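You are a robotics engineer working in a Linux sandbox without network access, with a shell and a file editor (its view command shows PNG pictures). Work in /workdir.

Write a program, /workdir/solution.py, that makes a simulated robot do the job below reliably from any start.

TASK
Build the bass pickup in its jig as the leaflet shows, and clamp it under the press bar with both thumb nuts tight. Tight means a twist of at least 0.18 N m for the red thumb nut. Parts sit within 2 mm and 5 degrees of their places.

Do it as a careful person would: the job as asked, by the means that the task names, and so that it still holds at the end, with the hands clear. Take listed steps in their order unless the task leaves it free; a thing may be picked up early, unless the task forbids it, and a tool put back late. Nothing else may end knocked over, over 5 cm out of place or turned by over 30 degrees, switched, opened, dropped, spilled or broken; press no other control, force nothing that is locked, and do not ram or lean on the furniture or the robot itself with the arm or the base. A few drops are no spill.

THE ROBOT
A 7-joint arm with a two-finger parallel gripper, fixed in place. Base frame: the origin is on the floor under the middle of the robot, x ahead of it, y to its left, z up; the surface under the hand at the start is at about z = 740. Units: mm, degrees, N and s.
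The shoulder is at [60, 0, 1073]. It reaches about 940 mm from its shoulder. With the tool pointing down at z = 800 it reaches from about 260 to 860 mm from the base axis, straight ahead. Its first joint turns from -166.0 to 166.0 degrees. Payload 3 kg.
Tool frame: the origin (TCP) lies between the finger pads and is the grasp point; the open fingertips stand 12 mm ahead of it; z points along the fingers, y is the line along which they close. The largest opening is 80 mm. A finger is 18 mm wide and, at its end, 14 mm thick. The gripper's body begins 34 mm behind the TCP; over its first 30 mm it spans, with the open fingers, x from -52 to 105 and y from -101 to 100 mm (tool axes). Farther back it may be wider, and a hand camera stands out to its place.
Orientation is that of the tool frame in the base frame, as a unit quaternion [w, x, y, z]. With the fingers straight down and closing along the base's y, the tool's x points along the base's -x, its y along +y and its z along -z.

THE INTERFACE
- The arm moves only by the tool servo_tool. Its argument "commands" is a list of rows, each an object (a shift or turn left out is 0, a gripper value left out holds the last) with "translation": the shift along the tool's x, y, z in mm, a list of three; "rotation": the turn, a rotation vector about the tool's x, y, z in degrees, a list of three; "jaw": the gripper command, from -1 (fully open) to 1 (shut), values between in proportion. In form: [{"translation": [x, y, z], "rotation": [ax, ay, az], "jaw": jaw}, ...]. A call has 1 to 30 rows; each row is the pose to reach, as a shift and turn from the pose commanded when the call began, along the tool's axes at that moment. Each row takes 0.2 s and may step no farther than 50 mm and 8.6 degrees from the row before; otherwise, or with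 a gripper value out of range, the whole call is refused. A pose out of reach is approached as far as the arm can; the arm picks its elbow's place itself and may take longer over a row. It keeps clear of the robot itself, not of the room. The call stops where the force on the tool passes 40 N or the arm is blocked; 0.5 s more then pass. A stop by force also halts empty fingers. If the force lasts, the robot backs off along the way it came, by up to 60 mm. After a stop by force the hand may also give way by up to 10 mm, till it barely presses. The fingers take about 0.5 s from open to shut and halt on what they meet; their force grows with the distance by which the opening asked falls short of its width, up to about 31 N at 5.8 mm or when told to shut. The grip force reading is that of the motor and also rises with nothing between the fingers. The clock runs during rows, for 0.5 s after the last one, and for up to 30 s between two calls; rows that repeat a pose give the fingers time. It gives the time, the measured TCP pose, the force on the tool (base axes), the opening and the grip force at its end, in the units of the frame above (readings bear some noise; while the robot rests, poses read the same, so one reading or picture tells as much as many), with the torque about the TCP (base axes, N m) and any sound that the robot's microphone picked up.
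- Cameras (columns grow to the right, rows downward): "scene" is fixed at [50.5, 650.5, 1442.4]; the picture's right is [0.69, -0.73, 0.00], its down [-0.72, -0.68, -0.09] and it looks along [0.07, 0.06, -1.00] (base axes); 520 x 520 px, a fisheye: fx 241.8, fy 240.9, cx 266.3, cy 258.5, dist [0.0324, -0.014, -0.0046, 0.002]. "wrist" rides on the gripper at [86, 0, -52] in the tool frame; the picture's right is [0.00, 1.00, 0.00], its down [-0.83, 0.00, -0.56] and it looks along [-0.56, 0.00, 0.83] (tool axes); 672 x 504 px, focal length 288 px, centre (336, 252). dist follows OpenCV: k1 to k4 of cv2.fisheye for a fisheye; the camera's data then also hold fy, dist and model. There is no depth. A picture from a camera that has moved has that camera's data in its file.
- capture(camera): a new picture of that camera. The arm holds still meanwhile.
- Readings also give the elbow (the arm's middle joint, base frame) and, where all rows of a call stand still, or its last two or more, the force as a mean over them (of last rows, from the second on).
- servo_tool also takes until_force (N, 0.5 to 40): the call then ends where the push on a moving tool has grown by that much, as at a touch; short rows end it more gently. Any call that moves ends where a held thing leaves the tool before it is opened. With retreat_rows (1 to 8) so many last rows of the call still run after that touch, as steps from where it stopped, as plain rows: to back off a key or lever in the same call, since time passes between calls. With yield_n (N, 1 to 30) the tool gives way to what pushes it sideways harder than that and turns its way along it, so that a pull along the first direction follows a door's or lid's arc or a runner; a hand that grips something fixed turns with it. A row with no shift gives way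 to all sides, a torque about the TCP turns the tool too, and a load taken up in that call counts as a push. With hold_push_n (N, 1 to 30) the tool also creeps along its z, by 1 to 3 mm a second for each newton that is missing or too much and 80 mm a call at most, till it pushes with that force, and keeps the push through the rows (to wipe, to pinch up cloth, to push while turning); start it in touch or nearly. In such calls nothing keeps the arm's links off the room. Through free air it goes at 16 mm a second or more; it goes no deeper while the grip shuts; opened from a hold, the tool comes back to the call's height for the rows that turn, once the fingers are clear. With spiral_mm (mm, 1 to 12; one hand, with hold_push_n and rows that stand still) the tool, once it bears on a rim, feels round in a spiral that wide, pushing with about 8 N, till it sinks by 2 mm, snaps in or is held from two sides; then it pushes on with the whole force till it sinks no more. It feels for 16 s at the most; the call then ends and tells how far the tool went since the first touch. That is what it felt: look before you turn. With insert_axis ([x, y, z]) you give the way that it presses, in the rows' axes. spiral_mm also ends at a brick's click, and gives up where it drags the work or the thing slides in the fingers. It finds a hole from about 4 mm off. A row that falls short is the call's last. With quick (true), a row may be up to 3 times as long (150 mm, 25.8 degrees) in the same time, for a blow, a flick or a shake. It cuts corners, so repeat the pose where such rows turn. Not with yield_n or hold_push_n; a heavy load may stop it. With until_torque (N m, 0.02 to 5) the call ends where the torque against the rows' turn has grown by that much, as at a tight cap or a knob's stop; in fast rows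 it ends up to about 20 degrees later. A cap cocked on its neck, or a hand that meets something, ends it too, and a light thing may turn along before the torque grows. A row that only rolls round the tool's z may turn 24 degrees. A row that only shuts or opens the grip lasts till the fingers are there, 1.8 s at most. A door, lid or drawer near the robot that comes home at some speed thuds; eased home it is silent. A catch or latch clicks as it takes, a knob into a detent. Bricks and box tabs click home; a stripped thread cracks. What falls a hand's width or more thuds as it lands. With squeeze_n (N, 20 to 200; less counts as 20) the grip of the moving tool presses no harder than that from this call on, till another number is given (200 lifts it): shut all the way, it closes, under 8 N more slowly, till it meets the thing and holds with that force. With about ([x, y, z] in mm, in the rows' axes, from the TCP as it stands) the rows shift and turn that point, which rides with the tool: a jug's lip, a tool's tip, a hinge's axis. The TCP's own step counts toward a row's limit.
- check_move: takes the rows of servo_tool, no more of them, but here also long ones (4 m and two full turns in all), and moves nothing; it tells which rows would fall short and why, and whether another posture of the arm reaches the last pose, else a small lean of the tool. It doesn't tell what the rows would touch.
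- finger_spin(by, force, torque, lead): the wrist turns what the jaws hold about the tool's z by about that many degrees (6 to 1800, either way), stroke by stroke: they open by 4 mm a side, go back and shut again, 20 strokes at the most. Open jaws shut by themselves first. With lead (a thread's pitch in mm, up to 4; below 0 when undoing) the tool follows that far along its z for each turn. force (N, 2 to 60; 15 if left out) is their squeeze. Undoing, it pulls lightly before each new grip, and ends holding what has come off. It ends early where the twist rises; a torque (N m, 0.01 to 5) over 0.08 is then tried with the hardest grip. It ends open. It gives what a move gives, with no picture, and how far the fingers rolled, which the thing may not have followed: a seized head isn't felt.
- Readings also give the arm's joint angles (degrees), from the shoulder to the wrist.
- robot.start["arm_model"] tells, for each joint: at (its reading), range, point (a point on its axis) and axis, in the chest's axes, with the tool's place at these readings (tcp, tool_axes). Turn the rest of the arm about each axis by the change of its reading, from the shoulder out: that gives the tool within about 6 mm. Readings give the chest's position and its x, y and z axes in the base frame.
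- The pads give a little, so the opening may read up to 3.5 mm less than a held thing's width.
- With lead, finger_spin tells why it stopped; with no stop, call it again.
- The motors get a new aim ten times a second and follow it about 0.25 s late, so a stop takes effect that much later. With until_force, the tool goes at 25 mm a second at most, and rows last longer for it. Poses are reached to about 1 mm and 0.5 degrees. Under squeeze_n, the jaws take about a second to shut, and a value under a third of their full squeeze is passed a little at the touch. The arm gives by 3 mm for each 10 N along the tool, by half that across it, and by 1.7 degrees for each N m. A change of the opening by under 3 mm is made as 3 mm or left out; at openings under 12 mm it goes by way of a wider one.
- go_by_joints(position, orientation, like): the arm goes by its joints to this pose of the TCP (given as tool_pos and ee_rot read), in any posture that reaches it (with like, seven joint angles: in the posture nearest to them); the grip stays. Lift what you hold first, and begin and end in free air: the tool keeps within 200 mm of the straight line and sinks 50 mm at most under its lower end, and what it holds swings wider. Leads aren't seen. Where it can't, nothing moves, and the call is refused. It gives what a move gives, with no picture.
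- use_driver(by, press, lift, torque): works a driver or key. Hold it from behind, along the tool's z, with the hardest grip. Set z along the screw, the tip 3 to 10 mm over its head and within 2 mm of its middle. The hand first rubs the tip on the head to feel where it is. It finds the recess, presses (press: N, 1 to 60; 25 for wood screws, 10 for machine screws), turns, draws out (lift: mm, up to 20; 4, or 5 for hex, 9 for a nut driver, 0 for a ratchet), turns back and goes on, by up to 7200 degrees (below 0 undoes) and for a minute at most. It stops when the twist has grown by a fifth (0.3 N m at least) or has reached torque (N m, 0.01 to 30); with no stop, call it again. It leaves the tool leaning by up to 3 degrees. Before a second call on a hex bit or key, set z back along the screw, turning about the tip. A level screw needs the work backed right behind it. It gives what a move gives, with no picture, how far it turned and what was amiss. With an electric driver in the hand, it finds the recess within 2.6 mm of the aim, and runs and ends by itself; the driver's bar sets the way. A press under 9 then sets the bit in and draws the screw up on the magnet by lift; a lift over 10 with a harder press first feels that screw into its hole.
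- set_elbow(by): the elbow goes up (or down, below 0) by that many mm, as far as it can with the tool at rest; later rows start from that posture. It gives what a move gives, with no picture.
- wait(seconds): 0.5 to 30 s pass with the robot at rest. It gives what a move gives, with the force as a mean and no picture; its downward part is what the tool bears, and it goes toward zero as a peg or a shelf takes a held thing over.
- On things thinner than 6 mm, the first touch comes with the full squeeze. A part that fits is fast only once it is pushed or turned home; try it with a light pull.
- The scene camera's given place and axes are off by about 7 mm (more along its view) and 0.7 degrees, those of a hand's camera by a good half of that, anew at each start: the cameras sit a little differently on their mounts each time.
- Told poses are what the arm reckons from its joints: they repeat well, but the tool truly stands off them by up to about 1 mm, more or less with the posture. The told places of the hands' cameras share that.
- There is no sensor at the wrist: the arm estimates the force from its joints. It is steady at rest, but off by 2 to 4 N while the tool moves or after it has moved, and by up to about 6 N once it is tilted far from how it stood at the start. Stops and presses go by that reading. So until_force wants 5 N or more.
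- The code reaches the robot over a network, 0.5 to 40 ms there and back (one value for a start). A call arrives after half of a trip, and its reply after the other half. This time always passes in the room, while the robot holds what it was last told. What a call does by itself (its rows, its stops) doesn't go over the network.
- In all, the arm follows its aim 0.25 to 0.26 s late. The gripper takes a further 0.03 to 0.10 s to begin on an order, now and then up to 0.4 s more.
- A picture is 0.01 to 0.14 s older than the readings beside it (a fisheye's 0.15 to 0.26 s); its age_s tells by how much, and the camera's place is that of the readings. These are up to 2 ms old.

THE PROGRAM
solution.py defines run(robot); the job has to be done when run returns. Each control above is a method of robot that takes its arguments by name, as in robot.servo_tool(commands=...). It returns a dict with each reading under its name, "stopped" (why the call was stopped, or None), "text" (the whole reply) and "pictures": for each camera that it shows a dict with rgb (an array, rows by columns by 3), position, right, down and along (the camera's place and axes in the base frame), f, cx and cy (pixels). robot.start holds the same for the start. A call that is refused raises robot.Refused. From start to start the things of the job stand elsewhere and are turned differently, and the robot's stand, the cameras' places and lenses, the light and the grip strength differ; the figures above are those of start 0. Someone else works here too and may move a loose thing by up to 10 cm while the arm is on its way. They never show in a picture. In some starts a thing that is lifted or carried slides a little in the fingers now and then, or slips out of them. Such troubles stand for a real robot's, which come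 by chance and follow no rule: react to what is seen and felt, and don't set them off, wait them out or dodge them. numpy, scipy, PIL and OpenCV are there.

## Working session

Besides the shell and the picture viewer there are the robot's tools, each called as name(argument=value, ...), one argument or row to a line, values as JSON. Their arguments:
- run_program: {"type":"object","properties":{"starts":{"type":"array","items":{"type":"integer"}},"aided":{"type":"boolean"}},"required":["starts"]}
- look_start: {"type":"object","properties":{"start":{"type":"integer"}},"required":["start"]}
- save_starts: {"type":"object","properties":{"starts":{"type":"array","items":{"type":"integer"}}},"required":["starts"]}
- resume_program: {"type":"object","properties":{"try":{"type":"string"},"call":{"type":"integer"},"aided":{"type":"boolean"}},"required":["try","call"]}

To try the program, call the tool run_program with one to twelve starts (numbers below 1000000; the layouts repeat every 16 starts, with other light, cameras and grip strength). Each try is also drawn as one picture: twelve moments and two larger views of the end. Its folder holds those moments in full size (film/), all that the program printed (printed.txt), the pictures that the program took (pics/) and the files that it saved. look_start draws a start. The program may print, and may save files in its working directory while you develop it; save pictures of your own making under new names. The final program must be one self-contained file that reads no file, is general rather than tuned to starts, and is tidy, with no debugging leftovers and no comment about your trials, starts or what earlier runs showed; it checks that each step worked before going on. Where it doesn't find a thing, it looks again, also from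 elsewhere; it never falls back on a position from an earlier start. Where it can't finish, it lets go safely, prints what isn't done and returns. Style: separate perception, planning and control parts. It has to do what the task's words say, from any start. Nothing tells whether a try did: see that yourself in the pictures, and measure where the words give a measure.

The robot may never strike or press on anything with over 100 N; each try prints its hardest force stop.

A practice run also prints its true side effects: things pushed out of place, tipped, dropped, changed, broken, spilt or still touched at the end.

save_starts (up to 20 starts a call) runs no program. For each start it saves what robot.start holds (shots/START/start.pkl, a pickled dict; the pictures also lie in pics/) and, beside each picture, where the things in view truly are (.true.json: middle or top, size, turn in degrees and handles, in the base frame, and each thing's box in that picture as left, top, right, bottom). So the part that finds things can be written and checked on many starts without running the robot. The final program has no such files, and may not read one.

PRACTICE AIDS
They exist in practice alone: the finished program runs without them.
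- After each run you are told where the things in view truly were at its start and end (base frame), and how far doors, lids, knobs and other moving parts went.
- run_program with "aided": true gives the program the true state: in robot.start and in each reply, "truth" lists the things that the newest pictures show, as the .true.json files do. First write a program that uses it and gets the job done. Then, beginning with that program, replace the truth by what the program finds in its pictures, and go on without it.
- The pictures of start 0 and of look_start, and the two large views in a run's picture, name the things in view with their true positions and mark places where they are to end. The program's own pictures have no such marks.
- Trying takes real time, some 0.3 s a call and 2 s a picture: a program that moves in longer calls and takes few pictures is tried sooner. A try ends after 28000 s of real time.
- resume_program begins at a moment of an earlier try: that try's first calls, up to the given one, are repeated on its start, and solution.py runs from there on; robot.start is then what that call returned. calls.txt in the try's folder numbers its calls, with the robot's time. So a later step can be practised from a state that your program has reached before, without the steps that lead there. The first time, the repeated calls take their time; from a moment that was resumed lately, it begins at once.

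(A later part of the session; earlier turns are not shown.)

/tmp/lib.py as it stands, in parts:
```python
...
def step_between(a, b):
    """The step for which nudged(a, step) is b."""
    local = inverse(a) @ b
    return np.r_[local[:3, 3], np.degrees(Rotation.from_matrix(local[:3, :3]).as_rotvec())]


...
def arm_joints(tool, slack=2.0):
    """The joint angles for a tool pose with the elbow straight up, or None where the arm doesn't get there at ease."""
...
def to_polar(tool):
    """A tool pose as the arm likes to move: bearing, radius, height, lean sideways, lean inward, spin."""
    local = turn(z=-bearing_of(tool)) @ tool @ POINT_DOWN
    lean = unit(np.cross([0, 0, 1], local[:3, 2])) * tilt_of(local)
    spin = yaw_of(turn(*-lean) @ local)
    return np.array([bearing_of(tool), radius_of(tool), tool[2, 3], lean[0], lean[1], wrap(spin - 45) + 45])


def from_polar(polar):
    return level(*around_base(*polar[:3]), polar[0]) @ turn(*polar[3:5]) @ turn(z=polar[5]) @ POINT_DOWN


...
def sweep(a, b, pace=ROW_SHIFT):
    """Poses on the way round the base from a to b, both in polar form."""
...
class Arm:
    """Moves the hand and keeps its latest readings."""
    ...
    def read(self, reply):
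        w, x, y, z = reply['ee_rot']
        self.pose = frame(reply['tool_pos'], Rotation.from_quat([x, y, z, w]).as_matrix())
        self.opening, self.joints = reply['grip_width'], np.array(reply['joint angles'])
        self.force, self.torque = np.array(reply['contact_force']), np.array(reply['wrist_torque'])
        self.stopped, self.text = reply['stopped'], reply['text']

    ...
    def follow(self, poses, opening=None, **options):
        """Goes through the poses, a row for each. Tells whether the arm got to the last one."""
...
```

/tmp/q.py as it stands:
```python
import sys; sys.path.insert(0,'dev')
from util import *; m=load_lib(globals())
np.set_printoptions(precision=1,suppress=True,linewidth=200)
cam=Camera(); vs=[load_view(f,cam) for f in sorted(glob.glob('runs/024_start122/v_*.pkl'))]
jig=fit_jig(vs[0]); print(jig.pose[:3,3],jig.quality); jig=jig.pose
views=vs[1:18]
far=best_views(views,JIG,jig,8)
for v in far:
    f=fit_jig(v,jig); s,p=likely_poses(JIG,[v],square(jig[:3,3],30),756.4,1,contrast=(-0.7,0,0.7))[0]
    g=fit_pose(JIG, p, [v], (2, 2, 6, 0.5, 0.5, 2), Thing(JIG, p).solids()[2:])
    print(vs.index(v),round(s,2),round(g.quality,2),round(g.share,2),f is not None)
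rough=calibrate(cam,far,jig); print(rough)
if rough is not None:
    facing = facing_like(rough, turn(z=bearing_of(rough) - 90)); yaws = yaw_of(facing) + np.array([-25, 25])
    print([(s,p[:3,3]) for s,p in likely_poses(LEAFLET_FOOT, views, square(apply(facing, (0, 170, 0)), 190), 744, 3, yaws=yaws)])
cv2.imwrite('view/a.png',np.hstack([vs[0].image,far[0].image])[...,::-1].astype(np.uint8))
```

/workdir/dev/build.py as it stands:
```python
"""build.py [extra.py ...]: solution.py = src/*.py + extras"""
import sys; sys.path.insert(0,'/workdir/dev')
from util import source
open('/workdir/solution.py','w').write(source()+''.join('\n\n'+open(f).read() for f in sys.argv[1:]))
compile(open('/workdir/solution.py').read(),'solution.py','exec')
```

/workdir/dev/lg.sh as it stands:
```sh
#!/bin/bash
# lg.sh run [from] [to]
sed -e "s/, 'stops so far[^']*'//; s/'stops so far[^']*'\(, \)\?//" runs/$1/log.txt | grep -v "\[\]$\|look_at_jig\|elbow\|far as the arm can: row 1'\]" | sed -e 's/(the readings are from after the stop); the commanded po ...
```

```bash
cd /workdir; cat src/00_head.py src/10_fit.py
```

```text
"""Builds a bass pickup in its jig and clamps it under the press bar.

Order of work (from the leaflet): baseplate, two coils, eight rod magnets, cover, press bar, two thumb nuts.
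The file has five parts: geometry and shapes, perception, planning, control, and the job itself.
Lengths are in mm, angles in degrees; a pose is a 4 x 4 matrix in the base frame unless said otherwise.
"""
import collections
import functools
import heapq
import itertools
import math
from dataclasses import dataclass, field

import cv2
import numpy as np
from scipy import ndimage
from scipy.spatial.transform import Rotation


# ======================================================================================================================
# Geometry and shapes
# ======================================================================================================================

def frame(position=(0, 0, 0), axes=None):
    pose = np.eye(4)
    pose[:3, 3] = position
    if axes is not None:
        pose[:3, :3] = axes
    return pose


def shift(x=0.0, y=0.0, z=0.0):
    return frame((x, y, z))


def turn(x=0.0, y=0.0, z=0.0):
    """The turn by this rotation vector."""
    return frame(axes=cv2.Rodrigues(np.radians([x, y, z]))[0])


def level(x, y, z, yaw=0.0):
    return shift(x, y, z) @ turn(z=yaw)


def inverse(pose):
    return frame(-pose[:3, :3].T @ pose[:3, 3], pose[:3, :3].T)


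def apply(pose, points):
    return np.asarray(points, float) @ pose[:3, :3].T + pose[:3, 3]


def nudged(pose, step):
    """The pose shifted by step[:3] and turned by step[3:] along its own axes."""
    return pose @ shift(*step[:3]) @ turn(*step[3:])


def step_between(a, b):
    """The step for which nudged(a, step) is b."""
    local = inverse(a) @ b
    return np.r_[local[:3, 3], np.degrees(Rotation.from_matrix(local[:3, :3]).as_rotvec())]


def distance(a, b):
    return float(np.linalg.norm(a[:3, 3] - b[:3, 3]))


def yaw_of(pose):
    return math.degrees(math.atan2(pose[1, 0], pose[0, 0]))


def tilt_of(pose):
    return math.degrees(math.acos(np.clip(pose[2, 2], -1, 1)))


def wrap(angle, period=360.0):
    return (angle + period / 2) % period - period / 2


def facing_like(pose, other):
    """The pose, or the same turned end for end, whichever is nearer to the other."""
    return pose if pose[:3, 0] @ other[:3, 0] >= 0 else pose @ turn(z=180)


def heading(angle):
    return np.array([math.cos(math.radians(angle)), math.sin(math.radians(angle)), 0.0])


def unit(vectors):
    return vectors / np.maximum(np.linalg.norm(vectors, axis=-1, keepdims=True), 1e-9)


def box(x, y, z):
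    """A box as its two opposite corners, from three (from, to) pairs."""
    return np.sort(np.array([x, y, z], float), axis=1).T


def slab(half_x, half_y, z0, z1, x=0.0, y=0.0):
    return box((x - half_x, x + half_x), (y - half_y, y + half_y), (z0, z1))


def corners(a_box):
    return np.array(list(itertools.product(*a_box.T)))


BRIGHTER, DARKER, UNKNOWN = (0.58, 0.58, 0.58), (-0.58, -0.58, -0.58), (0, 0, 0)
REDDER, BLUER = (0.8, 0, -0.6), (-1, 0, 0)


@dataclass
class Wall:
    """Sample points of an upright wall. Its upper and lower borders show as edges in a picture."""
    xy: np.ndarray
    outward: np.ndarray
    z0: float
    z1: float
    contrast: tuple = UNKNOWN     # how the colour inside differs from that outside
    crease: bool = True           # whether the border between two visible faces shows
    capped: bool = False          # whether another wall stands for its upper border
    circle: tuple = None          # (x, y, radius) of a round wall


def straight(a, b, z0, z1, pitch=4.0, **options):
    """A flat wall from a to b whose outside lies on the right."""
    a, b = np.array(a, float), np.array(b, float)
    count = max(2, round(np.linalg.norm(b - a) / pitch))
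    along = unit(b - a)
    xy = a + (b - a) * (np.arange(count)[:, None] + 0.5) / count
    return Wall(xy, np.tile([along[1], -along[0]], (count, 1)), z0, z1, **options)


def rectangle(half_x, half_y, trim, z0, z1, pitch=4.0, **options):
    x, y = half_x - trim, half_y - trim
    sides = [((-x, -half_y), (x, -half_y)), ((half_x, -y), (half_x, y)),
             ((x, half_y), (-x, half_y)), ((-half_x, y), (-half_x, -y))]
    return [straight(a, b, z0, z1, min(pitch, math.dist(a, b) / 6), **options) for a, b in sides]


def cylinder(x, y, radius, z0, z1, count=24, **options):
    outward = np.array([heading(360 * k / count)[:2] for k in range(count)]).reshape(-1, 2)
    return Wall([x, y] + radius * outward, outward, z0, z1, circle=(x, y, radius), **options)


def hole(x, y, radius, z, count=12):
    rim = cylinder(x, y, radius, z, z, count)
    return Wall(rim.xy, -rim.outward, z, z, BRIGHTER)


@dataclass(eq=False)
class Shape:
    """What a kind of thing looks like and the room it takes. Its origin is the middle of its foot."""
    name: str
    walls: list
    boxes: list
    round: bool = False
    roughness: float = 0.0        # how far the true outline strays from the walls

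    @property
    def half(self):
        return self.boxes[0][1, :2]

    @property
    def height(self):
        return self.boxes[0][1, 2]


TABLE_Z = 740.0
JIG_HEIGHT = 16.4
ROW_Y = 11.2                      # the two coils lie this far to each side of the middle
BORE_X = (-28.5, -9.5, 9.5, 28.5)
PIN_X = 38.5
PIN_TOP = 12.0
STUD_X = 68.0
SLEEVE_TOP = 22.1
STUD_TOP = 45.2
SIDES = (1, -1)
PINS = [(a * PIN_X, b * ROW_Y) for a in SIDES for b in SIDES]
BORES = [(x, b * ROW_Y) for b in SIDES for x in BORE_X]


def fence_walls():
    """The blue fence round the nest: two U-shaped halves."""
    x, y, thick, gap, trim = 47.45, 25.95, 4.85, 16.5, 1.2
    ring = [(gap, y + thick), (gap, y), (x, y), (x, -y), (gap, -y), (gap, -y - thick),
            (x + thick, -y - thick), (x + thick, y + thick)]
    walls = []
    for side in SIDES:
        points = side * np.array(ring)
        for a, b in zip(points, np.roll(points, -1, axis=0)):
            inset = trim * unit(b - a)
            walls.append(straight(a + inset, b - inset, 0, 2.25, contrast=BLUER, crease=False))
    return walls


JIG = Shape('jig', fence_walls(),
            [slab(90, 43, -JIG_HEIGHT, 0), slab(110, 12, -JIG_HEIGHT, -8)]
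            + [slab(7, 7, 0, SLEEVE_TOP, s * STUD_X) for s in SIDES]
            + [slab(3, 3, SLEEVE_TOP, STUD_TOP, s * STUD_X) for s in SIDES])
PLATE = Shape('baseplate',
              rectangle(46.95, 25.4, 1.5, 0.1, 2.7) + [cylinder(x, y, 1.5, 3.5, 10, 0) for x, y in PINS],
              [slab(47.1, 25.55, 0, 2.9)] + [slab(1.5, 1.5, 2.9, PIN_TOP, x, y) for x, y in PINS])
COIL = Shape('coil',
             rectangle(43.4, 10.75, 6, 14, 14, 6) + [hole(x, 0, 4.95, 14, 18) for x in BORE_X]
             + [hole(s * PIN_X, 0, 1.8, 14, 8) for s in SIDES],
             [slab(43.4, 10.8, 0, 14)])
COIL_ON_EDGE = Shape('coil',        # a coil that has fallen on its side shows its copper winding
                     [straight((-32 * s, -5.5 * s), (32 * s, -5.5 * s), 21, 21, contrast=REDDER) for s in SIDES]
                     + [straight((40.5 * s, -4.5 * s), (40.5 * s, 4.5 * s), 19, 19, 1.5, contrast=REDDER) for s in SIDES],
                     [slab(43.4, 7, 0, 21.6)], roughness=0.5)
MAGNET = Shape('magnet', [cylinder(0, 0, 4.75, 0.7, 18.3, 32), cylinder(0, 0, 4.05, 19, 19, 32)],
               [slab(4.75, 4.75, 0, 19)], round=True)
# From afar a magnet shows as a bright dot on a dark stalk or, when it has fallen over, as a bright stroke on the dark
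# bench and as a mere outline on lighter things.
STANDING_MAGNET = Shape('magnet',
                        [cylinder(0, 0, 4.55, 18.6, 18.6, 32, contrast=BRIGHTER),
                         cylinder(0, 0, 4.75, 0.5, 17.5, contrast=DARKER, crease=False, capped=True)],
                        MAGNET.boxes, round=True, roughness=0.1)
LYING_MAGNET = Shape('magnet', rectangle(9, 3.2, 0.5, 7, 7, contrast=BRIGHTER), [slab(9.5, 4.75, 0, 9.5)], roughness=0.8)
MAGNET_OUTLINE = Shape('magnet', rectangle(9.5, 4.9, 0.7, 5, 5), LYING_MAGNET.boxes, roughness=0.4)
ON_ITS_SIDE = shift(-9.5, 0, 4.75) @ turn(y=90)       # the pose of a fallen magnet in the frame of that stroke
END_FOR_END = shift(z=19) @ turn(x=180)
COVER = Shape('cover',
              rectangle(46.15, 24.65, 5, 0, 16, 6) + [hole(x, y, 5.2, 16) for x, y in BORES],
              [slab(46.2, 24.7, 0, 16)])
BAR = Shape('press bar',
            rectangle(81.95, 18, 5, 0, 12, 6) + [hole(s * STUD_X, 0, 3.6, 12, 16) for s in SIDES],
            [slab(82, 18, 0, 12)])
NUT = Shape('thumb nut', [cylinder(0, 0, 12.4, 5.3, 14.6, 48), hole(0, 0, 3.2, 15, 24)],
            [slab(13, 13, 0, 15)], round=True, roughness=0.3)
HOLDER = Shape('magnet holder',
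               rectangle(72, 38, 4, 0, 16.5, 6) + [hole(x, s * 20, 5.2, 16.5) for x in (-54, -18, 18, 54) for s in SIDES],
               [slab(72, 38, 0, 17)])
REST = Shape('plate rest',
             [straight((-25 * s, -20 * s), (25 * s, -20 * s), 0, 3.5) for s in SIDES]
             + [straight(s * np.array(a), s * np.array(b), 0, 11, 3) for s in SIDES
                for a, b in (((34, -19), (34, 19)), ((27, -20), (33, -20)), ((33, 20), (27, 20)))],
             [slab(34, 20, 0, 3.5)] + [slab(4, 20, 0, 11, s * 30) for s in SIDES])
LEAFLET_SLOPE = turn(x=54)
LEAFLET_FOOT = Shape('leaflet', [straight((-210, 0), (210, 0), 1, 1, contrast=BRIGHTER)], [slab(210, 1, 0, 1)])
LEAFLET = Shape('leaflet',
                [straight(a, b, 0, 0, 8, contrast=BRIGHTER)
                 for a, b in itertools.pairwise([(-210, 200), (-210, 0), (210, 0), (210, 200)])],
                [box((-212, 212), (0, 330), (-150, 2))])
PARTS = (PLATE, COIL, COIL_ON_EDGE, MAGNET, COVER, BAR, NUT)


@dataclass(eq=False)
class Thing:
    shape: Shape
    pose: np.ndarray

    def solids(self):
        return [(self.pose, a_box) for a_box in self.shape.boxes]

    @property
    def fallen(self):
        return tilt_of(self.pose) > 80


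def solids_of(things):
    return [solid for thing in things for solid in thing.solids()]


@functools.lru_cache
def finger_boxes(opening):
    """The two fingers in the tool frame, in steps from their tips to the hand."""
    steps = [(9.0, 0, 14.3, -5, 12), (10, 6, 18, -13, -5), (10, 8, 23, -23, -13), (11, 8, 27, -46, -23)]
    return [box((-x, x), (side * (opening / 2 + y0), side * (opening / 2 + y1)), (z0, z1))
            for x, y0, y1, z0, z1 in steps for side in SIDES]


FINGERTIP = 12.0
HAND_BOXES = [box((-33, 33), (-102, 102), (-100, -34)), box((-52, 0), (-60, 60), (-100, -48)),
              box((30, 96), (-26, 26), (-100, -46)), box((30, 108), (-26, 26), (-100, -60)),
              box((-55, 55), (-55, 55), (-260, -100))]


class Room:
    """A set of solid boxes, to be kept clear of."""

    def __init__(self, solids):
        poses = np.array([pose for pose, _ in solids])
        boxes = np.array([a_box for _, a_box in solids])
        self.axes = poses[:, :3, :3].transpose(0, 2, 1)
        self.middles = poses[:, :3, 3] + np.einsum('nij,nj->ni', poses[:, :3, :3], boxes.mean(1))
        self.halves = (boxes[:, 1] - boxes[:, 0]) / 2
        self.lowest = self.middles[:, 2] - (np.abs(self.axes[..., 2]) * self.halves).sum(1)

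    def clearance(self, other, enough=30.0):
        """The least gap between the two sets, by separating axes; below zero where they overlap."""
        apart = other.middles[None] - self.middles[:, None]
        sizes = np.linalg.norm(self.halves, axis=1)[:, None] + np.linalg.norm(other.halves, axis=1)
        i, j = np.nonzero(np.linalg.norm(apart, axis=2) < sizes + enough)
        if not len(i):
            return enough
        a, b = self.axes[i], other.axes[j]
        crossed = np.cross(a[:, :, None], b[:, None]).reshape(-1, 9, 3)
        axes = unit(np.concatenate([a, b, crossed], axis=1))
        gaps = (np.abs(axes @ apart[i, j][..., None]) - np.abs(axes @ a.transpose(0, 2, 1)) @ self.halves[i][..., None]
                - np.abs(axes @ b.transpose(0, 2, 1)) @ other.halves[j][..., None])
        gaps[np.linalg.norm(axes, axis=2) < 0.5] = -np.inf
        return min(enough, float(gaps.max(1).min()))


def hand_solids(tool, opening):
    return [(tool, part) for part in finger_boxes(opening) + HAND_BOXES]


def swept_hand(opening):
    """The solids, in the tool frame, that the hand may fill at this or any smaller opening."""
    fingers = [box(part[:, 0], (-part[1, 1], part[1, 1]), part[:, 2]) for part in finger_boxes(opening)[::2]]
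    return [(shift(), part) for part in fingers + HAND_BOXES]


def riding_with(tool, solids):
    return [(tool @ pose, a_box) for pose, a_box in solids]


def lowest_point(solids):
    return Room(solids).lowest.min()


# ======================================================================================================================
# Perception
# ======================================================================================================================

CAMERA_MOUNT = frame((86.0, 0.0, -52.5), np.array([[0, 1, 0], [-0.8272, 0, -0.5619], [-0.5619, 0, 0.8272]]).T)
MOUNT_SPREAD = np.array([4, 4, 7, 0.6, 0.6, 0.6])
PROFILE_STEP = 0.5                # pixels between the samples across an edge


class Camera:
    """The wrist camera's place on the tool. All views share it, so a better estimate serves older views too."""

    def __init__(self):
        self.mount = CAMERA_MOUNT.copy()


class View:
    """A wrist picture with the state of the hand that took it."""

    def __init__(self, picture, tool, opening, camera):
        self.image = np.asarray(picture['rgb'], np.float32)
        self.focal = picture['f']
        self.centre = np.array([picture['cx'], picture['cy']]) - 0.5
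        self.tool, self.opening, self.camera = tool, opening, camera

    @property
    def eye(self):
        return self.tool @ self.camera.mount

    def project(self, points):
        local = apply(inverse(self.eye), points)
        return local[..., :2] / np.maximum(local[..., 2:], 1e-3) * self.focal + self.centre

    def on_plane(self, pixels, z):
        """Where the rays through these pixels reach the height z."""
        pixels = np.asarray(pixels, float)
        rays = np.concatenate([(pixels - self.centre) / self.focal, np.ones_like(pixels[..., :1])], -1)
        rays = rays @ self.eye[:3, :3].T
        return self.eye[:3, 3] + rays * (z - self.eye[2, 3]) / np.minimum(rays[..., 2:], -1e-3)

    def sample(self, pixels, image=None, smooth=cv2.INTER_LINEAR):
        grid = np.asarray(pixels, np.float32)
        image = self.image if image is None else image
        if grid.ndim == 2:
            return self.sample(grid[None], image, smooth)[0]
        return cv2.remap(image, grid[..., 0], grid[..., 1], smooth, borderMode=cv2.BORDER_REPLICATE)

    def shows(self, points, solids=(), margin=0.6):
        """Which points lie inside the picture, hidden neither by the hand nor by the given solids."""
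        pixels = self.project(points)
        seen = np.all((pixels > 4) & (pixels < np.array(self.image.shape[1::-1]) - 5), axis=-1)
        hand = [(self.tool, part) for part in finger_boxes(self.opening) + HAND_BOXES[:1]]
        for pose, (low, high) in hand + list(solids):
            to_box = inverse(pose)
            start = apply(to_box, self.eye[:3, 3])
            rays = apply(to_box, points) - start + 1e-9
            a, b = (low - margin - start) / rays, (high + margin - start) / rays
            enter, leave = np.minimum(a, b).max(-1), np.maximum(a, b).min(-1)
            seen &= (enter > leave) | (enter > 1) | (leave < 0)
        return seen


def visible_edges(shape, eye, focal):
    """Edge points of a shape seen from eye (in the shape's frame): places, directions, outward sides, contrasts."""
    found = []

    def add(xy, z, along, outward, contrast):
        count = len(xy)
        found.append(np.c_[xy, np.broadcast_to(z, count), np.broadcast_to(along, (count, 3)),
                           np.broadcast_to(outward, (count, 2)), np.zeros(count), np.tile(contrast, (count, 1))])

    for wall in shape.walls:
        if len(wall.xy):
            along = np.c_[-wall.outward[:, 1], wall.outward[:, 0], np.zeros(len(wall.xy))]
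            ahead = ((eye[:2] - wall.xy) * wall.outward).sum(1)
            facing = ahead > 0
            wide = ahead * (wall.z1 - wall.z0) * focal / (eye @ eye) > 2.5
            for z, face_seen in ((wall.z1, eye[2] > wall.z1), (wall.z0, eye[2] < wall.z0))[wall.capped:]:
                if wall.z0 == wall.z1:
                    add(wall.xy, z, along, wall.outward, wall.contrast)
                    break
                outline = facing != face_seen
                add(wall.xy[outline], z, along[outline], wall.outward[outline], wall.contrast)
                if face_seen and wall.crease:
                    add(wall.xy[wide], z, along[wide], wall.outward[wide], UNKNOWN)
        if wall.circle:
            middle, radius = np.array(wall.circle[:2]), wall.circle[2]
            away = np.linalg.norm(eye[:2] - middle)
            count = min(10, int((wall.z1 - wall.z0) * away * focal / (eye @ eye) / 2))
            if away > radius and count:
                heights = wall.z0 + (wall.z1 - wall.z0) * (np.arange(count) + 0.5) / count
                bearing = math.degrees(math.atan2(*(eye[:2] - middle)[::-1]))
                for side in SIDES:
                    outward = heading(bearing + side * math.degrees(math.acos(radius / away)))[:2]
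                    add(np.tile(middle + radius * outward, (count, 1)), heights, (0, 0, 1), outward, wall.contrast)
    return np.hsplit(np.vstack(found), 4)


class Edges:
    """The edge points of a thing in one view, and how strong an edge the picture has near each of them."""

    def __init__(self, view, shape, pose, solids):
        self.view = view
        points, along, outward, contrast = visible_edges(shape, apply(inverse(pose), view.eye[:3, 3]), view.focal)
        seen = view.shows(apply(pose, points), solids)
        self.share = seen.mean()
        self.points, self.contrast = points[seen], contrast[seen]
        self.pixels = self.at(pose)
        self.along = unit(self.at(pose, 0.1 * along[seen]) - self.pixels)
        across = self.along[:, ::-1] * [1, -1]
        facing_out = ((self.at(pose, 0.1 * outward[seen]) - self.pixels) * across).sum(1) > 0
        self.across = np.where(facing_out[:, None], across, -across)
        self.slope = np.stack([self.offsets(nudged(pose, 0.01 * axis)) / 0.01 for axis in np.eye(6)], 1)
        self.scale = view.focal / distance(view.eye, pose)

    def at(self, pose, beside=0.0):
        return self.view.project(apply(pose, self.points + beside))

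    def offsets(self, pose):
        """How far each point moves across its edge, in pixels, when the thing is at that pose."""
        return ((self.at(pose) - self.pixels) * self.across).sum(1)

    def strengths(self, reach):
        """The edge strength for each point at offsets from -reach to reach samples."""
        steps = np.arange(-reach - 4, reach + 5) * PROFILE_STEP
        line = self.pixels[:, None] + steps[:, None] * self.across[:, None]
        profile = sum(self.view.sample(line + side * self.along[:, None], smooth=cv2.INTER_CUBIC) for side in (-1, 0, 1))
        fall = -ndimage.gaussian_filter1d(profile / 3, 1.3, axis=1, order=1)[:, 4:-4] / PROFILE_STEP
        signed = np.maximum((fall * self.contrast[:, None]).sum(2), 0)
        return np.where(self.contrast.any(1)[:, None], signed, np.linalg.norm(fall, axis=2) / math.sqrt(3))


def saturated(strength):
    """Edge strength mapped to 0..1, so that a faint clear edge counts nearly as much as a glaring one."""
    return strength ** 2 / (strength ** 2 + 4.0 ** 2)


def nearest_peaks(strength, expected, width):
    """For each profile, the offset (pixels) and strength of its most likely edge near the expected offset."""
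    offsets = (np.arange(strength.shape[1]) - strength.shape[1] // 2) * PROFILE_STEP
    left, middle, right = strength[:, :-2], strength[:, 1:-1], strength[:, 2:]
    peaks = np.where((middle >= left) & (middle > right), middle, 0)
    best = np.argmax(np.sqrt(peaks) * np.exp(-0.5 * ((offsets[1:-1] - expected[:, None]) / width) ** 2), axis=1)
    rows = np.arange(len(best))
    a, b, c = left[rows, best], middle[rows, best], right[rows, best]
    fraction = np.clip(0.5 * (a - c) / np.minimum(a - 2 * b + c, -1e-6), -0.5, 0.5)
    return offsets[best + 1] + fraction * PROFILE_STEP, peaks[rows, best]


def search_step(edges, spread):
    """The step, within about three spreads, that lays the most points on edges: an annealed random search."""
    slope = np.vstack([e.slope for e in edges]) * spread / PROFILE_STEP
    typical = np.linalg.norm(slope, axis=1)
    reach = int(min(3 * typical.max(), 160)) + 6
    strength = saturated(np.vstack([e.strengths(reach) for e in edges]))
    strength -= 0.5 * ndimage.uniform_filter1d(strength, 15, axis=1)
    rows = np.arange(len(slope))
    random = np.random.default_rng(0)
    best = np.zeros((1, 6))
    for size in (1.2, 0.4, 0.15, 0.06):
        tries = np.vstack([best, best[random.integers(len(best), size=1500)] + size * random.normal(size=(1500, 6))])
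        blurred = ndimage.gaussian_filter1d(strength, 0.5 + 0.12 * size * np.median(typical), axis=1)
        columns = np.clip(np.rint(tries @ slope.T).astype(int) + reach, 0, 2 * reach)
        score = blurred[rows, columns].mean(1) - 0.002 * (tries ** 2).sum(1)
        best = tries[np.argsort(-score)[:30]]
    return best[0] * spread


@dataclass
class Fit:
    pose: np.ndarray
    quality: float = 0.0          # the share of the visible edge points that lie on an edge of the picture
    share: float = 0.0            # the share of the edge points that are visible
    matches: list = field(default_factory=list)


def fit_pose(shape, guess, views, spread, solids=(), search=True):
    """Fits a shape to the edges in the views. spread tells how far the guess may be off along its six axes."""
    spread = np.maximum(np.array(spread, float), 1e-3)
    pose, fit = guess, Fit(guess)
    for width in ((None,) if search else ()) + (1.6, 1.1):
        edges = [e for e in (Edges(view, shape, pose, solids) for view in views) if len(e.points) >= 8]
        if not edges:
            return Fit(guess)
        if width is None:
            pose = nudged(pose, search_step(edges, spread))
            continue
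        slope = np.vstack([e.slope for e in edges])
        strength = np.vstack([e.strengths(9) for e in edges])
        rough = np.concatenate([np.full(len(e.points), shape.roughness * e.scale) for e in edges])
        drift, step = step_between(guess, pose), np.zeros(6)
        for _ in range(4):
            offset, peak = nearest_peaks(strength, slope @ step, width + rough[:, None])
            tolerance = 0.4 * width + rough
            weight = saturated(peak) / (1 + ((offset - slope @ step) / tolerance) ** 2) ** 2 / (0.8 + rough) ** 2
            step = np.linalg.solve(slope.T * weight @ slope + np.diag(spread ** -2),
                                   slope.T @ (weight * offset) - drift / spread ** 2)
        pose = nudged(pose, step)
        agree = saturated(peak) * (np.abs(offset - slope @ step) < 0.7 + 1.5 * rough)
        cuts = np.cumsum([len(e.points) for e in edges])[:-1]
        fit = Fit(pose, float(agree.mean()), max(e.share for e in edges),
                  list(zip(edges, np.split(offset, cuts), np.split(weight, cuts))))
    return fit
```

```bash
cd /workdir; export OMP_NUM_THREADS=1; python3 /tmp/q.py; cat runs/024_start123/printed.txt; W=220 dev/lg.sh 024_start123 | grep -n "update\|STRAY\|search_bench\|!!\|body" | cut -c1-420 | head -50
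```

```text
[641.9 102.2 763.9] 0.9961354833070235
8 0.28 1.0 0.52 False
9 0.27 0.88 0.48 False
14 0.25 0.98 0.62 False
15 0.2 0.99 0.91 False
3 0.39 0.99 1.0 True
4 0.23 0.99 0.96 False
2 0.23 0.99 1.0 False
None
Trying again: the magnet is no longer where it was.
Trying again: a move fell short (out of reach).
Trying again: a move fell short (out of reach).
Trying again: a move fell short (out of reach).
Trying again: a move fell short (out of reach).
Trying again: a move fell short (out of reach).
Trying again: a move fell short (out of reach).
Stopped: a move fell short (out of reach). Not done: fit a magnet (1), fit a cover (1), fit a press bar (1), fit a thumb nut (2), tighten a thumb nut (2).
real time 804 s, 428 calls, 148 pictures
12:update [26, 29] new: ['baseplate@[712.1 426.6 740.3]/y114/t0'] gone: ['baseplate@[707.6 422.5 740. ]/y120/t0'] -> [2]
177:search_bench(magnet) #261
179:STRAY magnet [105, 106, 107, 108] magnet_@[500.9 241.2 754.8]/y45/t0 4s
189:!! Setback('the magnet is no longer where it was')
195:STRAY magnet [113, 114, 115, 116] None 2s
196:STRAY magnet [113, 114, 115, 116] None 3s
197:search_bench(magnet) #339
198:* t521 [ 361.6  299.5 1007. ] F [ 0.5 -0.4  0.8] o 79.8 ["out of reach, approached as far as the arm can: row 6 (row 6: the arm would meet the robot's body; short by 10.0 mm and 1.0 degrees)"]
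199:!! Setback('a move fell short (out of reach)')
201:* t523 [ 361.8  299.8 1027.8] F [ 0.9  1.4 -0.5] o 79.8 ["out of reach, approached as far as the arm can: row 3 (row 3: the arm would meet the robot's body; short by 7.0 mm and 0.0 degrees)"]
206:STRAY magnet [118, 119, 120, 121] None 1s
207:STRAY magnet [118, 119, 120, 121] None 0s
208:search_bench(magnet) #353
209:* t547 [ 359.3  302.  1005.4] F [0.4 0.1 0.1] o 79.8 ["out of reach, approached as far as the arm can: row 6 (row 6: the arm would meet the robot's body; short by 7.0 mm and 1.0 degrees)"]
210:!! Setback('a move fell short (out of reach)')
212:* t549 [ 359.   301.5 1019.5] F [ 1.9 -1.7 -1.6] o 79.8 ["out of reach, approached as far as the arm can: row 2 (row 2: the arm would meet the robot's body; short by 4.0 mm and 0.0 degrees)"]
217:STRAY magnet [123, 124, 125, 126] None 1s
218:STRAY magnet [123, 124, 125, 126] None 0s
219:search_bench(magnet) #367
220:* t573 [ 361.6  299.6 1005.9] F [-0.4  0.2 -1. ] o 79.8 ["out of reach, approached as far as the arm can: row 6 (row 6: the arm would meet the robot's body; short by 8.0 mm and 1.0 degrees)"]
221:!! Setback('a move fell short (out of reach)')
223:* t575 [ 361.5  299.2 1024.8] F [ 0.5 -1.7  0.9] o 79.8 ["out of reach, approached as far as the arm can: row 3 (row 3: the arm would meet the robot's body; short by 8.0 mm and 0.0 degrees)"]
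228:STRAY magnet [128, 129, 130, 131] None 1s
229:STRAY magnet [128, 129, 130, 131] None 0s
230:search_bench(magnet) #381
231:* t599 [ 360.1  299.8 1005.5] F [ 0.5 -2.2  0.8] o 79.8 ["out of reach, approached as far as the arm can: row 6 (row 6: the arm would meet the robot's body; short by 8.0 mm and 1.0 degrees)"]
232:!! Setback('a move fell short (out of reach)')
234:* t601 [ 360.4  299.9 1020.7] F [ 2.2 -0.7  0.1] o 79.8 ["out of reach, approached as far as the arm can: row 3 (row 3: the arm would meet the robot's body; short by 11.0 mm and 0.0 degrees)"]
239:STRAY magnet [133, 134, 135, 136] None 1s
240:STRAY magnet [133, 134, 135, 136] None 0s
241:search_bench(magnet) #395
242:* t625 [ 360.7  301.2 1005.8] F [ 1.3 -1.1  0.3] o 79.8 ["out of reach, approached as far as the arm can: row 6 (row 6: the arm would meet the robot's body; short by 8.0 mm and 1.0 degrees)"]
243:!! Setback('a move fell short (out of reach)')
245:* t627 [ 360.4  301.  1022.5] F [0.7 1.3 0.8] o 79.8 ["out of reach, approached as far as the arm can: row 3 (row 3: the arm would meet the robot's body; short by 10.0 mm and 0.0 degrees)"]
250:STRAY magnet [138, 139, 140, 141] None 1s
251:STRAY magnet [138, 139, 140, 141] None 0s
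252:search_bench(magnet) #409
253:* t651 [ 358.3  300.8 1004.9] F [ 0.7 -1.2  0. ] o 79.8 ["out of reach, approached as far as the arm can: row 6 (row 6: the arm would meet the robot's body; short by 7.0 mm and 1.0 degrees)"]
254:!! Setback('a move fell short (out of reach)')
256:* t653 [ 358.9  301.  1019. ] F [ 1.3 -0.8 -1.3] o 79.8 ["out of reach, approached as far as the arm can: row 2 (row 2: the arm would meet the robot's body; short by 4.0 mm and 0.0 degrees)"]
261:STRAY magnet [143, 144, 145, 146] None 1s
262:STRAY magnet [143, 144, 145, 146] None 0s
263:search_bench(magnet) #423
264:* t677 [ 358.7  301.  1005.3] F [ 2.1  0.1 -0.5] o 79.8 ["out of reach, approached as far as the arm can: row 6 (row 6: the arm would meet the robot's body; short by 7.0 mm and 1.0 degrees)"]
265:!! Setback('a move fell short (out of reach)')
267:* t679 [ 359.1  301.4 1020.8] F [ 2.3  0.6 -0.9] o 79.8 ["out of reach, approached as far as the arm can: row 3 (row 3: the arm would meet the robot's body; short by 11.0 mm and 0.0 degrees)"]
268:* t680 [ 359.4  301.3 1022.8] F [-0.1 -1.4 -1. ] o 79.8 ["out of reach, approached as far as the arm can: row 1 (row 1: the arm would meet the robot's body; short by 12.0 mm and 0.0 degrees)"]
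```

```bash
cd /workdir; ls runs/024_start123 | grep -v "^v_"; sed -n 336,345p runs/024_start123/calls.txt | cut -c1-300; grep -n "elbow" runs/024_start123/log.txt | tail -8 | cut -c1-250; sed -n 1,3p runs/024_start123/log.txt | cut -c1-1400; grep -n -A25 "search_bench" runs/024_start123/log.txt | sed -n 1,40p | cut -c1-260
```

```text
calls.txt
film
film.png
log.txt
pics
printed.txt
solution.py
336 506.4 s servo_tool
337 506.4 s capture
338 510.9 s servo_tool
339 510.9 s capture
340 519.1 s servo_tool
341 521.1 s servo_tool
342 522.2 s servo_tool
343 523.4 s servo_tool
344 526.1 s servo_tool
345 526.1 s capture
13:  elbow [  45.5   39.8   43.2   85.9  -32.3   54.5 -157.9] [  60.2   33.7   23.    87.   -16.    50.4 -166.2] [ 0.  -0.3  0. ]
17:  elbow [ 41.8  42.9 -37.3  96.3  49.2  71.8  34.8] [ 29.9  38.1 -22.2  97.3  39.2  66.3  39.6] [-0.2 -0.  -0.4]
268:   elbow [ 11.1 -30.7 -29.5 155.  -18.5  53.6  14.7] [  2.9 -28.8 -21.2 155.3 -13.   52.4  10.4] [0.  0.3 0.2]
270:   elbow [-14.9 -30.7 -30.7 154.7 -18.3  54.1  14.5] [-24.3 -28.6 -21.3 155.  -12.2  52.8   9.6] [ 0.1 -0.3 -0.2]
272:   elbow [-32.5  33.2 -25.7  88.2  15.5  62.3  -8.9] [-46.3  30.9  -8.3  88.6   4.7  60.9  -2.9] [-0.2 -0.2  0.4]
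274:   elbow [ 24.1  33.3  27.1  88.5 -16.4  62.1   9.5] [33.  31.3 15.7 88.8 -9.1 61.1  5.4] [ 0.  -0.7 -0.2]
276:   elbow [ 50.7  32.8  24.9  88.7 -14.9  61.5   8.1] [68.7 30.5  2.6 89.  -1.3 60.4  0.4] [-0.1  0.3  0.3]
278:   elbow [  44.4   35.6   31.    86.7  -22.7   51.6 -162.5] [  52.3   33.3   20.7   87.2  -14.8   50.1 -166.7] [0.  0.3 0. ]
 take_stock() #0
     * t16 [ 426.1  -53.7 1009.9] F [ 0.8 -0.4  0.8] o 80.1 ['out of reach, approached as far as the arm can: row 1']
  elbow [ 19.5 -30.  -28.2 154.8 -17.   53.7  13.1] [ 10.8 -28.2 -19.3 155.1 -11.4  52.7   8.7] [-0.   0.5  0.1]
266:  search_bench(magnet) #261
267-      * t377 [ 411.6 -114.8 1010.1] F [ 0.6  1.1 -1.5] o 80.1 ['out of reach, approached as far as the arm can: row 1']
268-   elbow [ 11.1 -30.7 -29.5 155.  -18.5  53.6  14.7] [  2.9 -28.8 -21.2 155.3 -13.   52.4  10.4] [0.  0.3 0.2]
269-      * t380 [ 320.8 -262.4 1010. ] F [ 0.3 -0.3  1.1] o 80.1 ['out of reach, approached as far as the arm can: row 1']
270-   elbow [-14.9 -30.7 -30.7 154.7 -18.3  54.1  14.5] [-24.3 -28.6 -21.3 155.  -12.2  52.8   9.6] [ 0.1 -0.3 -0.2]
271-      * t384 [ 477.7 -555.9  980.2] F [ 2.  -1.3 -1.1] o 80.1 ['out of reach, approached as far as the arm can: row 1']
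272-   elbow [-32.5  33.2 -25.7  88.2  15.5  62.3  -8.9] [-46.3  30.9  -8.3  88.6   4.7  60.9  -2.9] [-0.2 -0.2  0.4]
273-      * t395 [544.3 497.9 980.8] F [ 0.5  0.  -0.4] o 80.1 ['out of reach, approached as far as the arm can: row 1']
274-   elbow [ 24.1  33.3  27.1  88.5 -16.4  62.1   9.5] [33.  31.3 15.7 88.8 -9.1 61.1  5.4] [ 0.  -0.7 -0.2]
275-      * t399 [288.4 656.2 979.6] F [ 2.  -0.3  0. ] o 80.1 ['out of reach, approached as far as the arm can: row 1']
276-   elbow [ 50.7  32.8  24.9  88.7 -14.9  61.5   8.1] [68.7 30.5  2.6 89.  -1.3 60.4  0.4] [-0.1  0.3  0.3]
277-      * t406 [ 327.2  690.3 1000.4] F [1.7 0.  0.8] o 80.1 ['out of reach, approached as far as the arm can: row 1']
278-   elbow [  44.4   35.6   31.    86.7  -22.7   51.6 -162.5] [  52.3   33.3   20.7   87.2  -14.8   50.1 -166.7] [0.  0.3 0. ]
279-   update [88, 104] new: [] gone: []
280-   look_around([645.7 199.8 756.4]) #302
281-    update [105, 108] new: [] gone: []
282-    -> [2]
283-   STRAY magnet [105, 106, 107, 108] magnet_@[500.9 241.2 754.8]/y45/t0 4s
284-  take(cover@[525.4 229.  740. ]/y124/t0, G[-0.  0. 18.] y0 t0 o63) #311
285-   fit refit v109 cover q0.97 s0.88 [-0.2  0.2  0.2 -0.  -0.   0.1]
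286-   lower(20.1, 2.0) #315
287-    -> 0.15
288-   fit refit v110 cover q0.98 s0.88 [-0.5 -0.3 -0.4  0.  -0.  -0. ]
289-   fit fit_hold v111 cover q0.93 s0.94 [ 0.5 -0.   0.4  0.  -0.1 -0.3]
290-   -> True
291-  set_down() #320
--
307:  search_bench(magnet) #339
308-      * t521 [ 361.6  299.5 1007. ] F [ 0.5 -0.4  0.8] o 79.8 ["out of reach, approached as far as the arm can: row 6 (row 6: the arm would meet the robot's body; short by 10.0 mm and 1.0 degrees)"]
309-   !! Setback('a move fell short (out of reach)')
310- recover() #341
311-     * t523 [ 361.8  299.8 1027.8] F [ 0.9  1.4 -0.5] o 79.8 ["out of reach, approached as far as the arm can: row 3 (row 3: the arm would meet the robot's body; short by 7.0 mm and 0.0 degrees)"]
312-  look_around([ 361.6  299.5 1007. ]) #343
313-   update [118, 121] new: [] gone: []
314-   -> [2]
315- fit(magnet) #351
316-  seen_in_place(magnet) #351
317-   fit look_at_jig v122 jig q0.86 s0.46 [-0.2 -0.  -0.1  0.   0.   0. ]
318-   fit look_at_seat v122 magnet q0.00 s0.00 [0. 0. 0. 0. 0. 0.]
319-  STRAY magnet [118, 119, 120, 121] None 1s
```

```bash
cd /workdir; sed -n 291,308p runs/024_start123/log.txt | cut -c1-220; cat > dev/t40.py <<'EOF'

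def run(robot):
    np.set_printoptions(precision=1, suppress=True, linewidth=220)
    arm = Arm(robot)
    print(arm.pose[:3, 3], to_polar(arm.pose), arm.joints, robot.start['elbow'], arm_joints(arm.pose))
    goal = np.array([62, 370, 1010, 0, 0, 0.])
    for p in sweep(to_polar(arm.pose), goal):
        arm.follow([p, p]); print(to_polar(arm.pose), arm.joints, arm_joints(p), arm.text.split('\n')[-1][:150] if 'reach' in arm.text else '')
    arm.read(robot.set_elbow(by=300)); print(arm.joints, arm.text[-200:])
    p = from_polar(goal)
    r = robot.check_move(commands=[{'translation': step_between(arm.pose, p)[:3].tolist(), 'rotation': step_between(arm.pose, p)[3:].tolist()}]); print(r['text'] if isinstance(r, dict) else r)
EOF
python3 dev/build.py dev/t40.py
```

```text
  set_down() #320
   lower(11.0) #321
       * t480 [720.6 339.7 758.8] F [ 2.4 -0.4  3.1] o 48.6 ["stopped in row 11: the force on the tool changed by as much as was asked; the commanded pose now lies on the row's line, as far along as the tool got"]
    -> 3.0
  take(magnet_@[500.9 241.2 754.8]/y45/t0, G[-10.7   0.   17.2] y0 t41 o24) #324
   !! Setback('the magnet is no longer where it was')
 recover() #327
  look_around([506.9 245.4 785.1]) #329
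   update [113, 116] new: [] gone: []
   -> [2]
 fit(magnet) #337
  seen_in_place(magnet) #337
   fit look_at_jig v117 jig q0.90 s0.46 [ 0.3  0.2 -0.2  0.   0.   0. ]
   fit look_at_seat v117 magnet q0.00 s0.00 [0. 0. 0. 0. 0. 0.]
  STRAY magnet [113, 114, 115, 116] None 2s
  STRAY magnet [113, 114, 115, 116] None 3s
  search_bench(magnet) #339
      * t521 [ 361.6  299.5 1007. ] F [ 0.5 -0.4  0.8] o 79.8 ["out of reach, approached as far as the arm can: row 6 (row 6: the arm would meet the robot's body; short by 10.0 mm and 1.0 degrees)"]
```

resume_program(
  try="024_start123",
  call=340,
)

```text
start 123: the program ran to its end; ended at 529 s after 12 calls; force stops 0; side effects: none; picture: runs/025_start123/film.png
truly, at the start (base frame, mm): brass baseplate middle [763.0, 479.0, 746.0], turned -60.0 degrees; wound coil middle [733.0, 246.0, 747.0], turned -36.0 degrees; wound coil middle [615.0, 504.0, 747.0], turned 87.0 degrees; rod magnet middle [814.0, -208.0, 749.0], turned 163.0 degrees; rod magnet middle [680.0, -185.0, 749.0], turned -65.0 degrees; rod magnet middle [541.0, -16.0, 749.0], turned 38.0 degrees; rod magnet middle [615.0, -125.0, 749.0], turned 64.0 degrees; rod magnet middle [747.0, 0.0, 749.0], turned -67.0 degrees; rod magnet middle [697.0, 109.0, 749.0], turned 111.0 degrees; rod magnet middle [466.0, -102.0, 749.0], turned 98.0 degrees; rod magnet middle [733.0, 124.0, 749.0], turned 37.0 degrees; pickup cover shell middle [525.0, 229.0, 748.0], turned 124.0 degrees; press bar middle [701.0, 5.0, 746.0], turned -92.0 degrees; red thumb nut middle [442.0, 175.0, 747.0], turned 8.0 degrees; red thumb nut middle [426.0, -24.0, 747.0], turned 143.0 degrees
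truly, at the end (base frame, mm): brass baseplate middle [645.0, 200.0, 762.0], turned -90.0 degrees; wound coil middle [634.0, 200.0, 766.0], turned -90.0 degrees; wound coil middle [657.0, 199.0, 766.0], turned 90.0 degrees; rod magnet middle [657.0, 190.0, 768.0], turned -34.0 degrees; rod magnet middle [634.0, 209.0, 768.0], turned 97.0 degrees; rod magnet middle [635.0, 228.0, 768.0], turned 80.0 degrees; rod magnet middle [635.0, 190.0, 768.0], turned 8.0 degrees; rod magnet middle [657.0, 209.0, 768.0], turned 64.0 degrees; rod magnet middle [657.0, 171.0, 768.0], turned 127.0 degrees; rod magnet middle [634.0, 171.0, 768.0], turned 81.0 degrees; pickup cover shell middle [720.0, 340.0, 748.0], turned 180.0 degrees; press bar middle [701.0, 5.0, 746.0], turned -92.0 degrees; red thumb nut middle [442.0, 175.0, 747.0], turned 8.0 degrees; red thumb nut middle [426.0, -24.0, 747.0], turned 143.0 degrees; plate rest middle [585.0, 400.0, 745.0], turned -90.0 degrees
[ 526.8  177.7 1000.1] [  20.8  499.5 1000.1   -0.    -0.2    0. ] [116.8  22.7 -98.6 132.3  27.9  54.5 -20.5] [83.0, 136.1, 1368.9] [ 20.9  -3.2   0.  133.6  -0.1  49.3   0. ]
[  24.9  486.5 1001.9    0.     0.2    0.1] [ 124.9   24.9 -102.8  134.2   29.7   55.7  -22.1] [ 25.   -5.3   0.  136.   -0.   49.2   0. ] 
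[  29.1  473.6 1002.     0.    -0.4    0.2] [ 132.8   27.6 -106.4  136.7   32.5   56.   -24.2] [ 29.1  -7.6   0.  138.3  -0.   49.    0. ] 
[  33.3  461.9 1003.     0.2   -0.3   -0.2] [ 139.5   30.3 -109.   138.6   34.8   57.2  -25.8] [ 33.2  -9.8   0.  140.6  -0.   49.    0. ] 
[  37.3  446.3 1003.8   -0.3   -0.1    0.2] [ 146.4   33.6 -111.6  140.9   36.8   58.5  -27.9] [ 37.3 -12.1   0.  142.9  -0.   49.1   0. ] 
[  41.3  435.2 1005.5    0.1    0.1   -0. ] [ 152.5   35.4 -113.8  142.5   37.9   59.9  -28.6] [ 41.4 -14.4   0.  145.1  -0.   49.2   0. ] 
[  45.5  422.2 1005.7   -0.3   -0.2    0.1] [ 163.8   33.2 -119.6  145.4   34.1   57.4  -26. ] [ 45.5 -16.8   0.  147.2  -0.   49.4   0. ] 
[  45.5  422.2 1005.6   -0.3   -0.2    0. ] [ 163.7   33.2 -119.6  145.3   34.1   57.4  -26. ] [ 49.7 -19.2   0.  149.4  -0.   49.8   0. ] chest axes: [[1.0, 0.0, 0.0], [0.0, 1.0, 0.0], [0.0, 0.0, 1.0]]
[  45.5  422.2 1005.6   -0.3   -0.2    0. ] [ 163.7   33.2 -119.6  145.3   34.1   57.4  -26. ] [ 53.8 -21.7   0.  151.5  -0.   50.2   0. ] chest axes: [[1.0, 0.0, 0.0], [0.0, 1.0, 0.0], [0.0, 0.0, 1.0]]
[  45.5  422.2 1005.6   -0.3   -0.2    0. ] [ 163.7   33.2 -119.6  145.3   34.1   57.4  -26. ] [ 57.9 -24.3   0.  153.5  -0.   50.7   0. ] chest axes: [[1.0, 0.0, 0.0], [0.0, 1.0, 0.0], [0.0, 0.0, 1.0]]
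[  45.5  422.2 1005.6   -0.3   -0.2    0. ] [ 163.7   33.2 -119.6  145.3   34.1   57.4  -26. ] [ 62.  -26.9   0.  155.5  -0.   51.4   0. ] chest axes: [[1.0, 0.0, 0.0], [0.0, 1.0, 0.0], [0.0, 0.0, 1.0]]
[ 163.7   33.2 -119.6  145.3   34.1   57.4  -26. ] 4.1, 57.4, -26.0]
elbow: [-52.9, 108.0, 1359.9]
out of reach, approached as far as the arm can: row 1
chest position: [0.0, 0.2, 1073.0]
chest axes: [[1.0, 0.0, 0.0], [0.0, 1.0, 0.0], [0.0, 0.0, 1.0]]
would fall short: row 1 (row 1: the arm would meet the robot's body; short by 125.0 mm and 16.0 degrees; another posture of the arm reaches the last pose)
```

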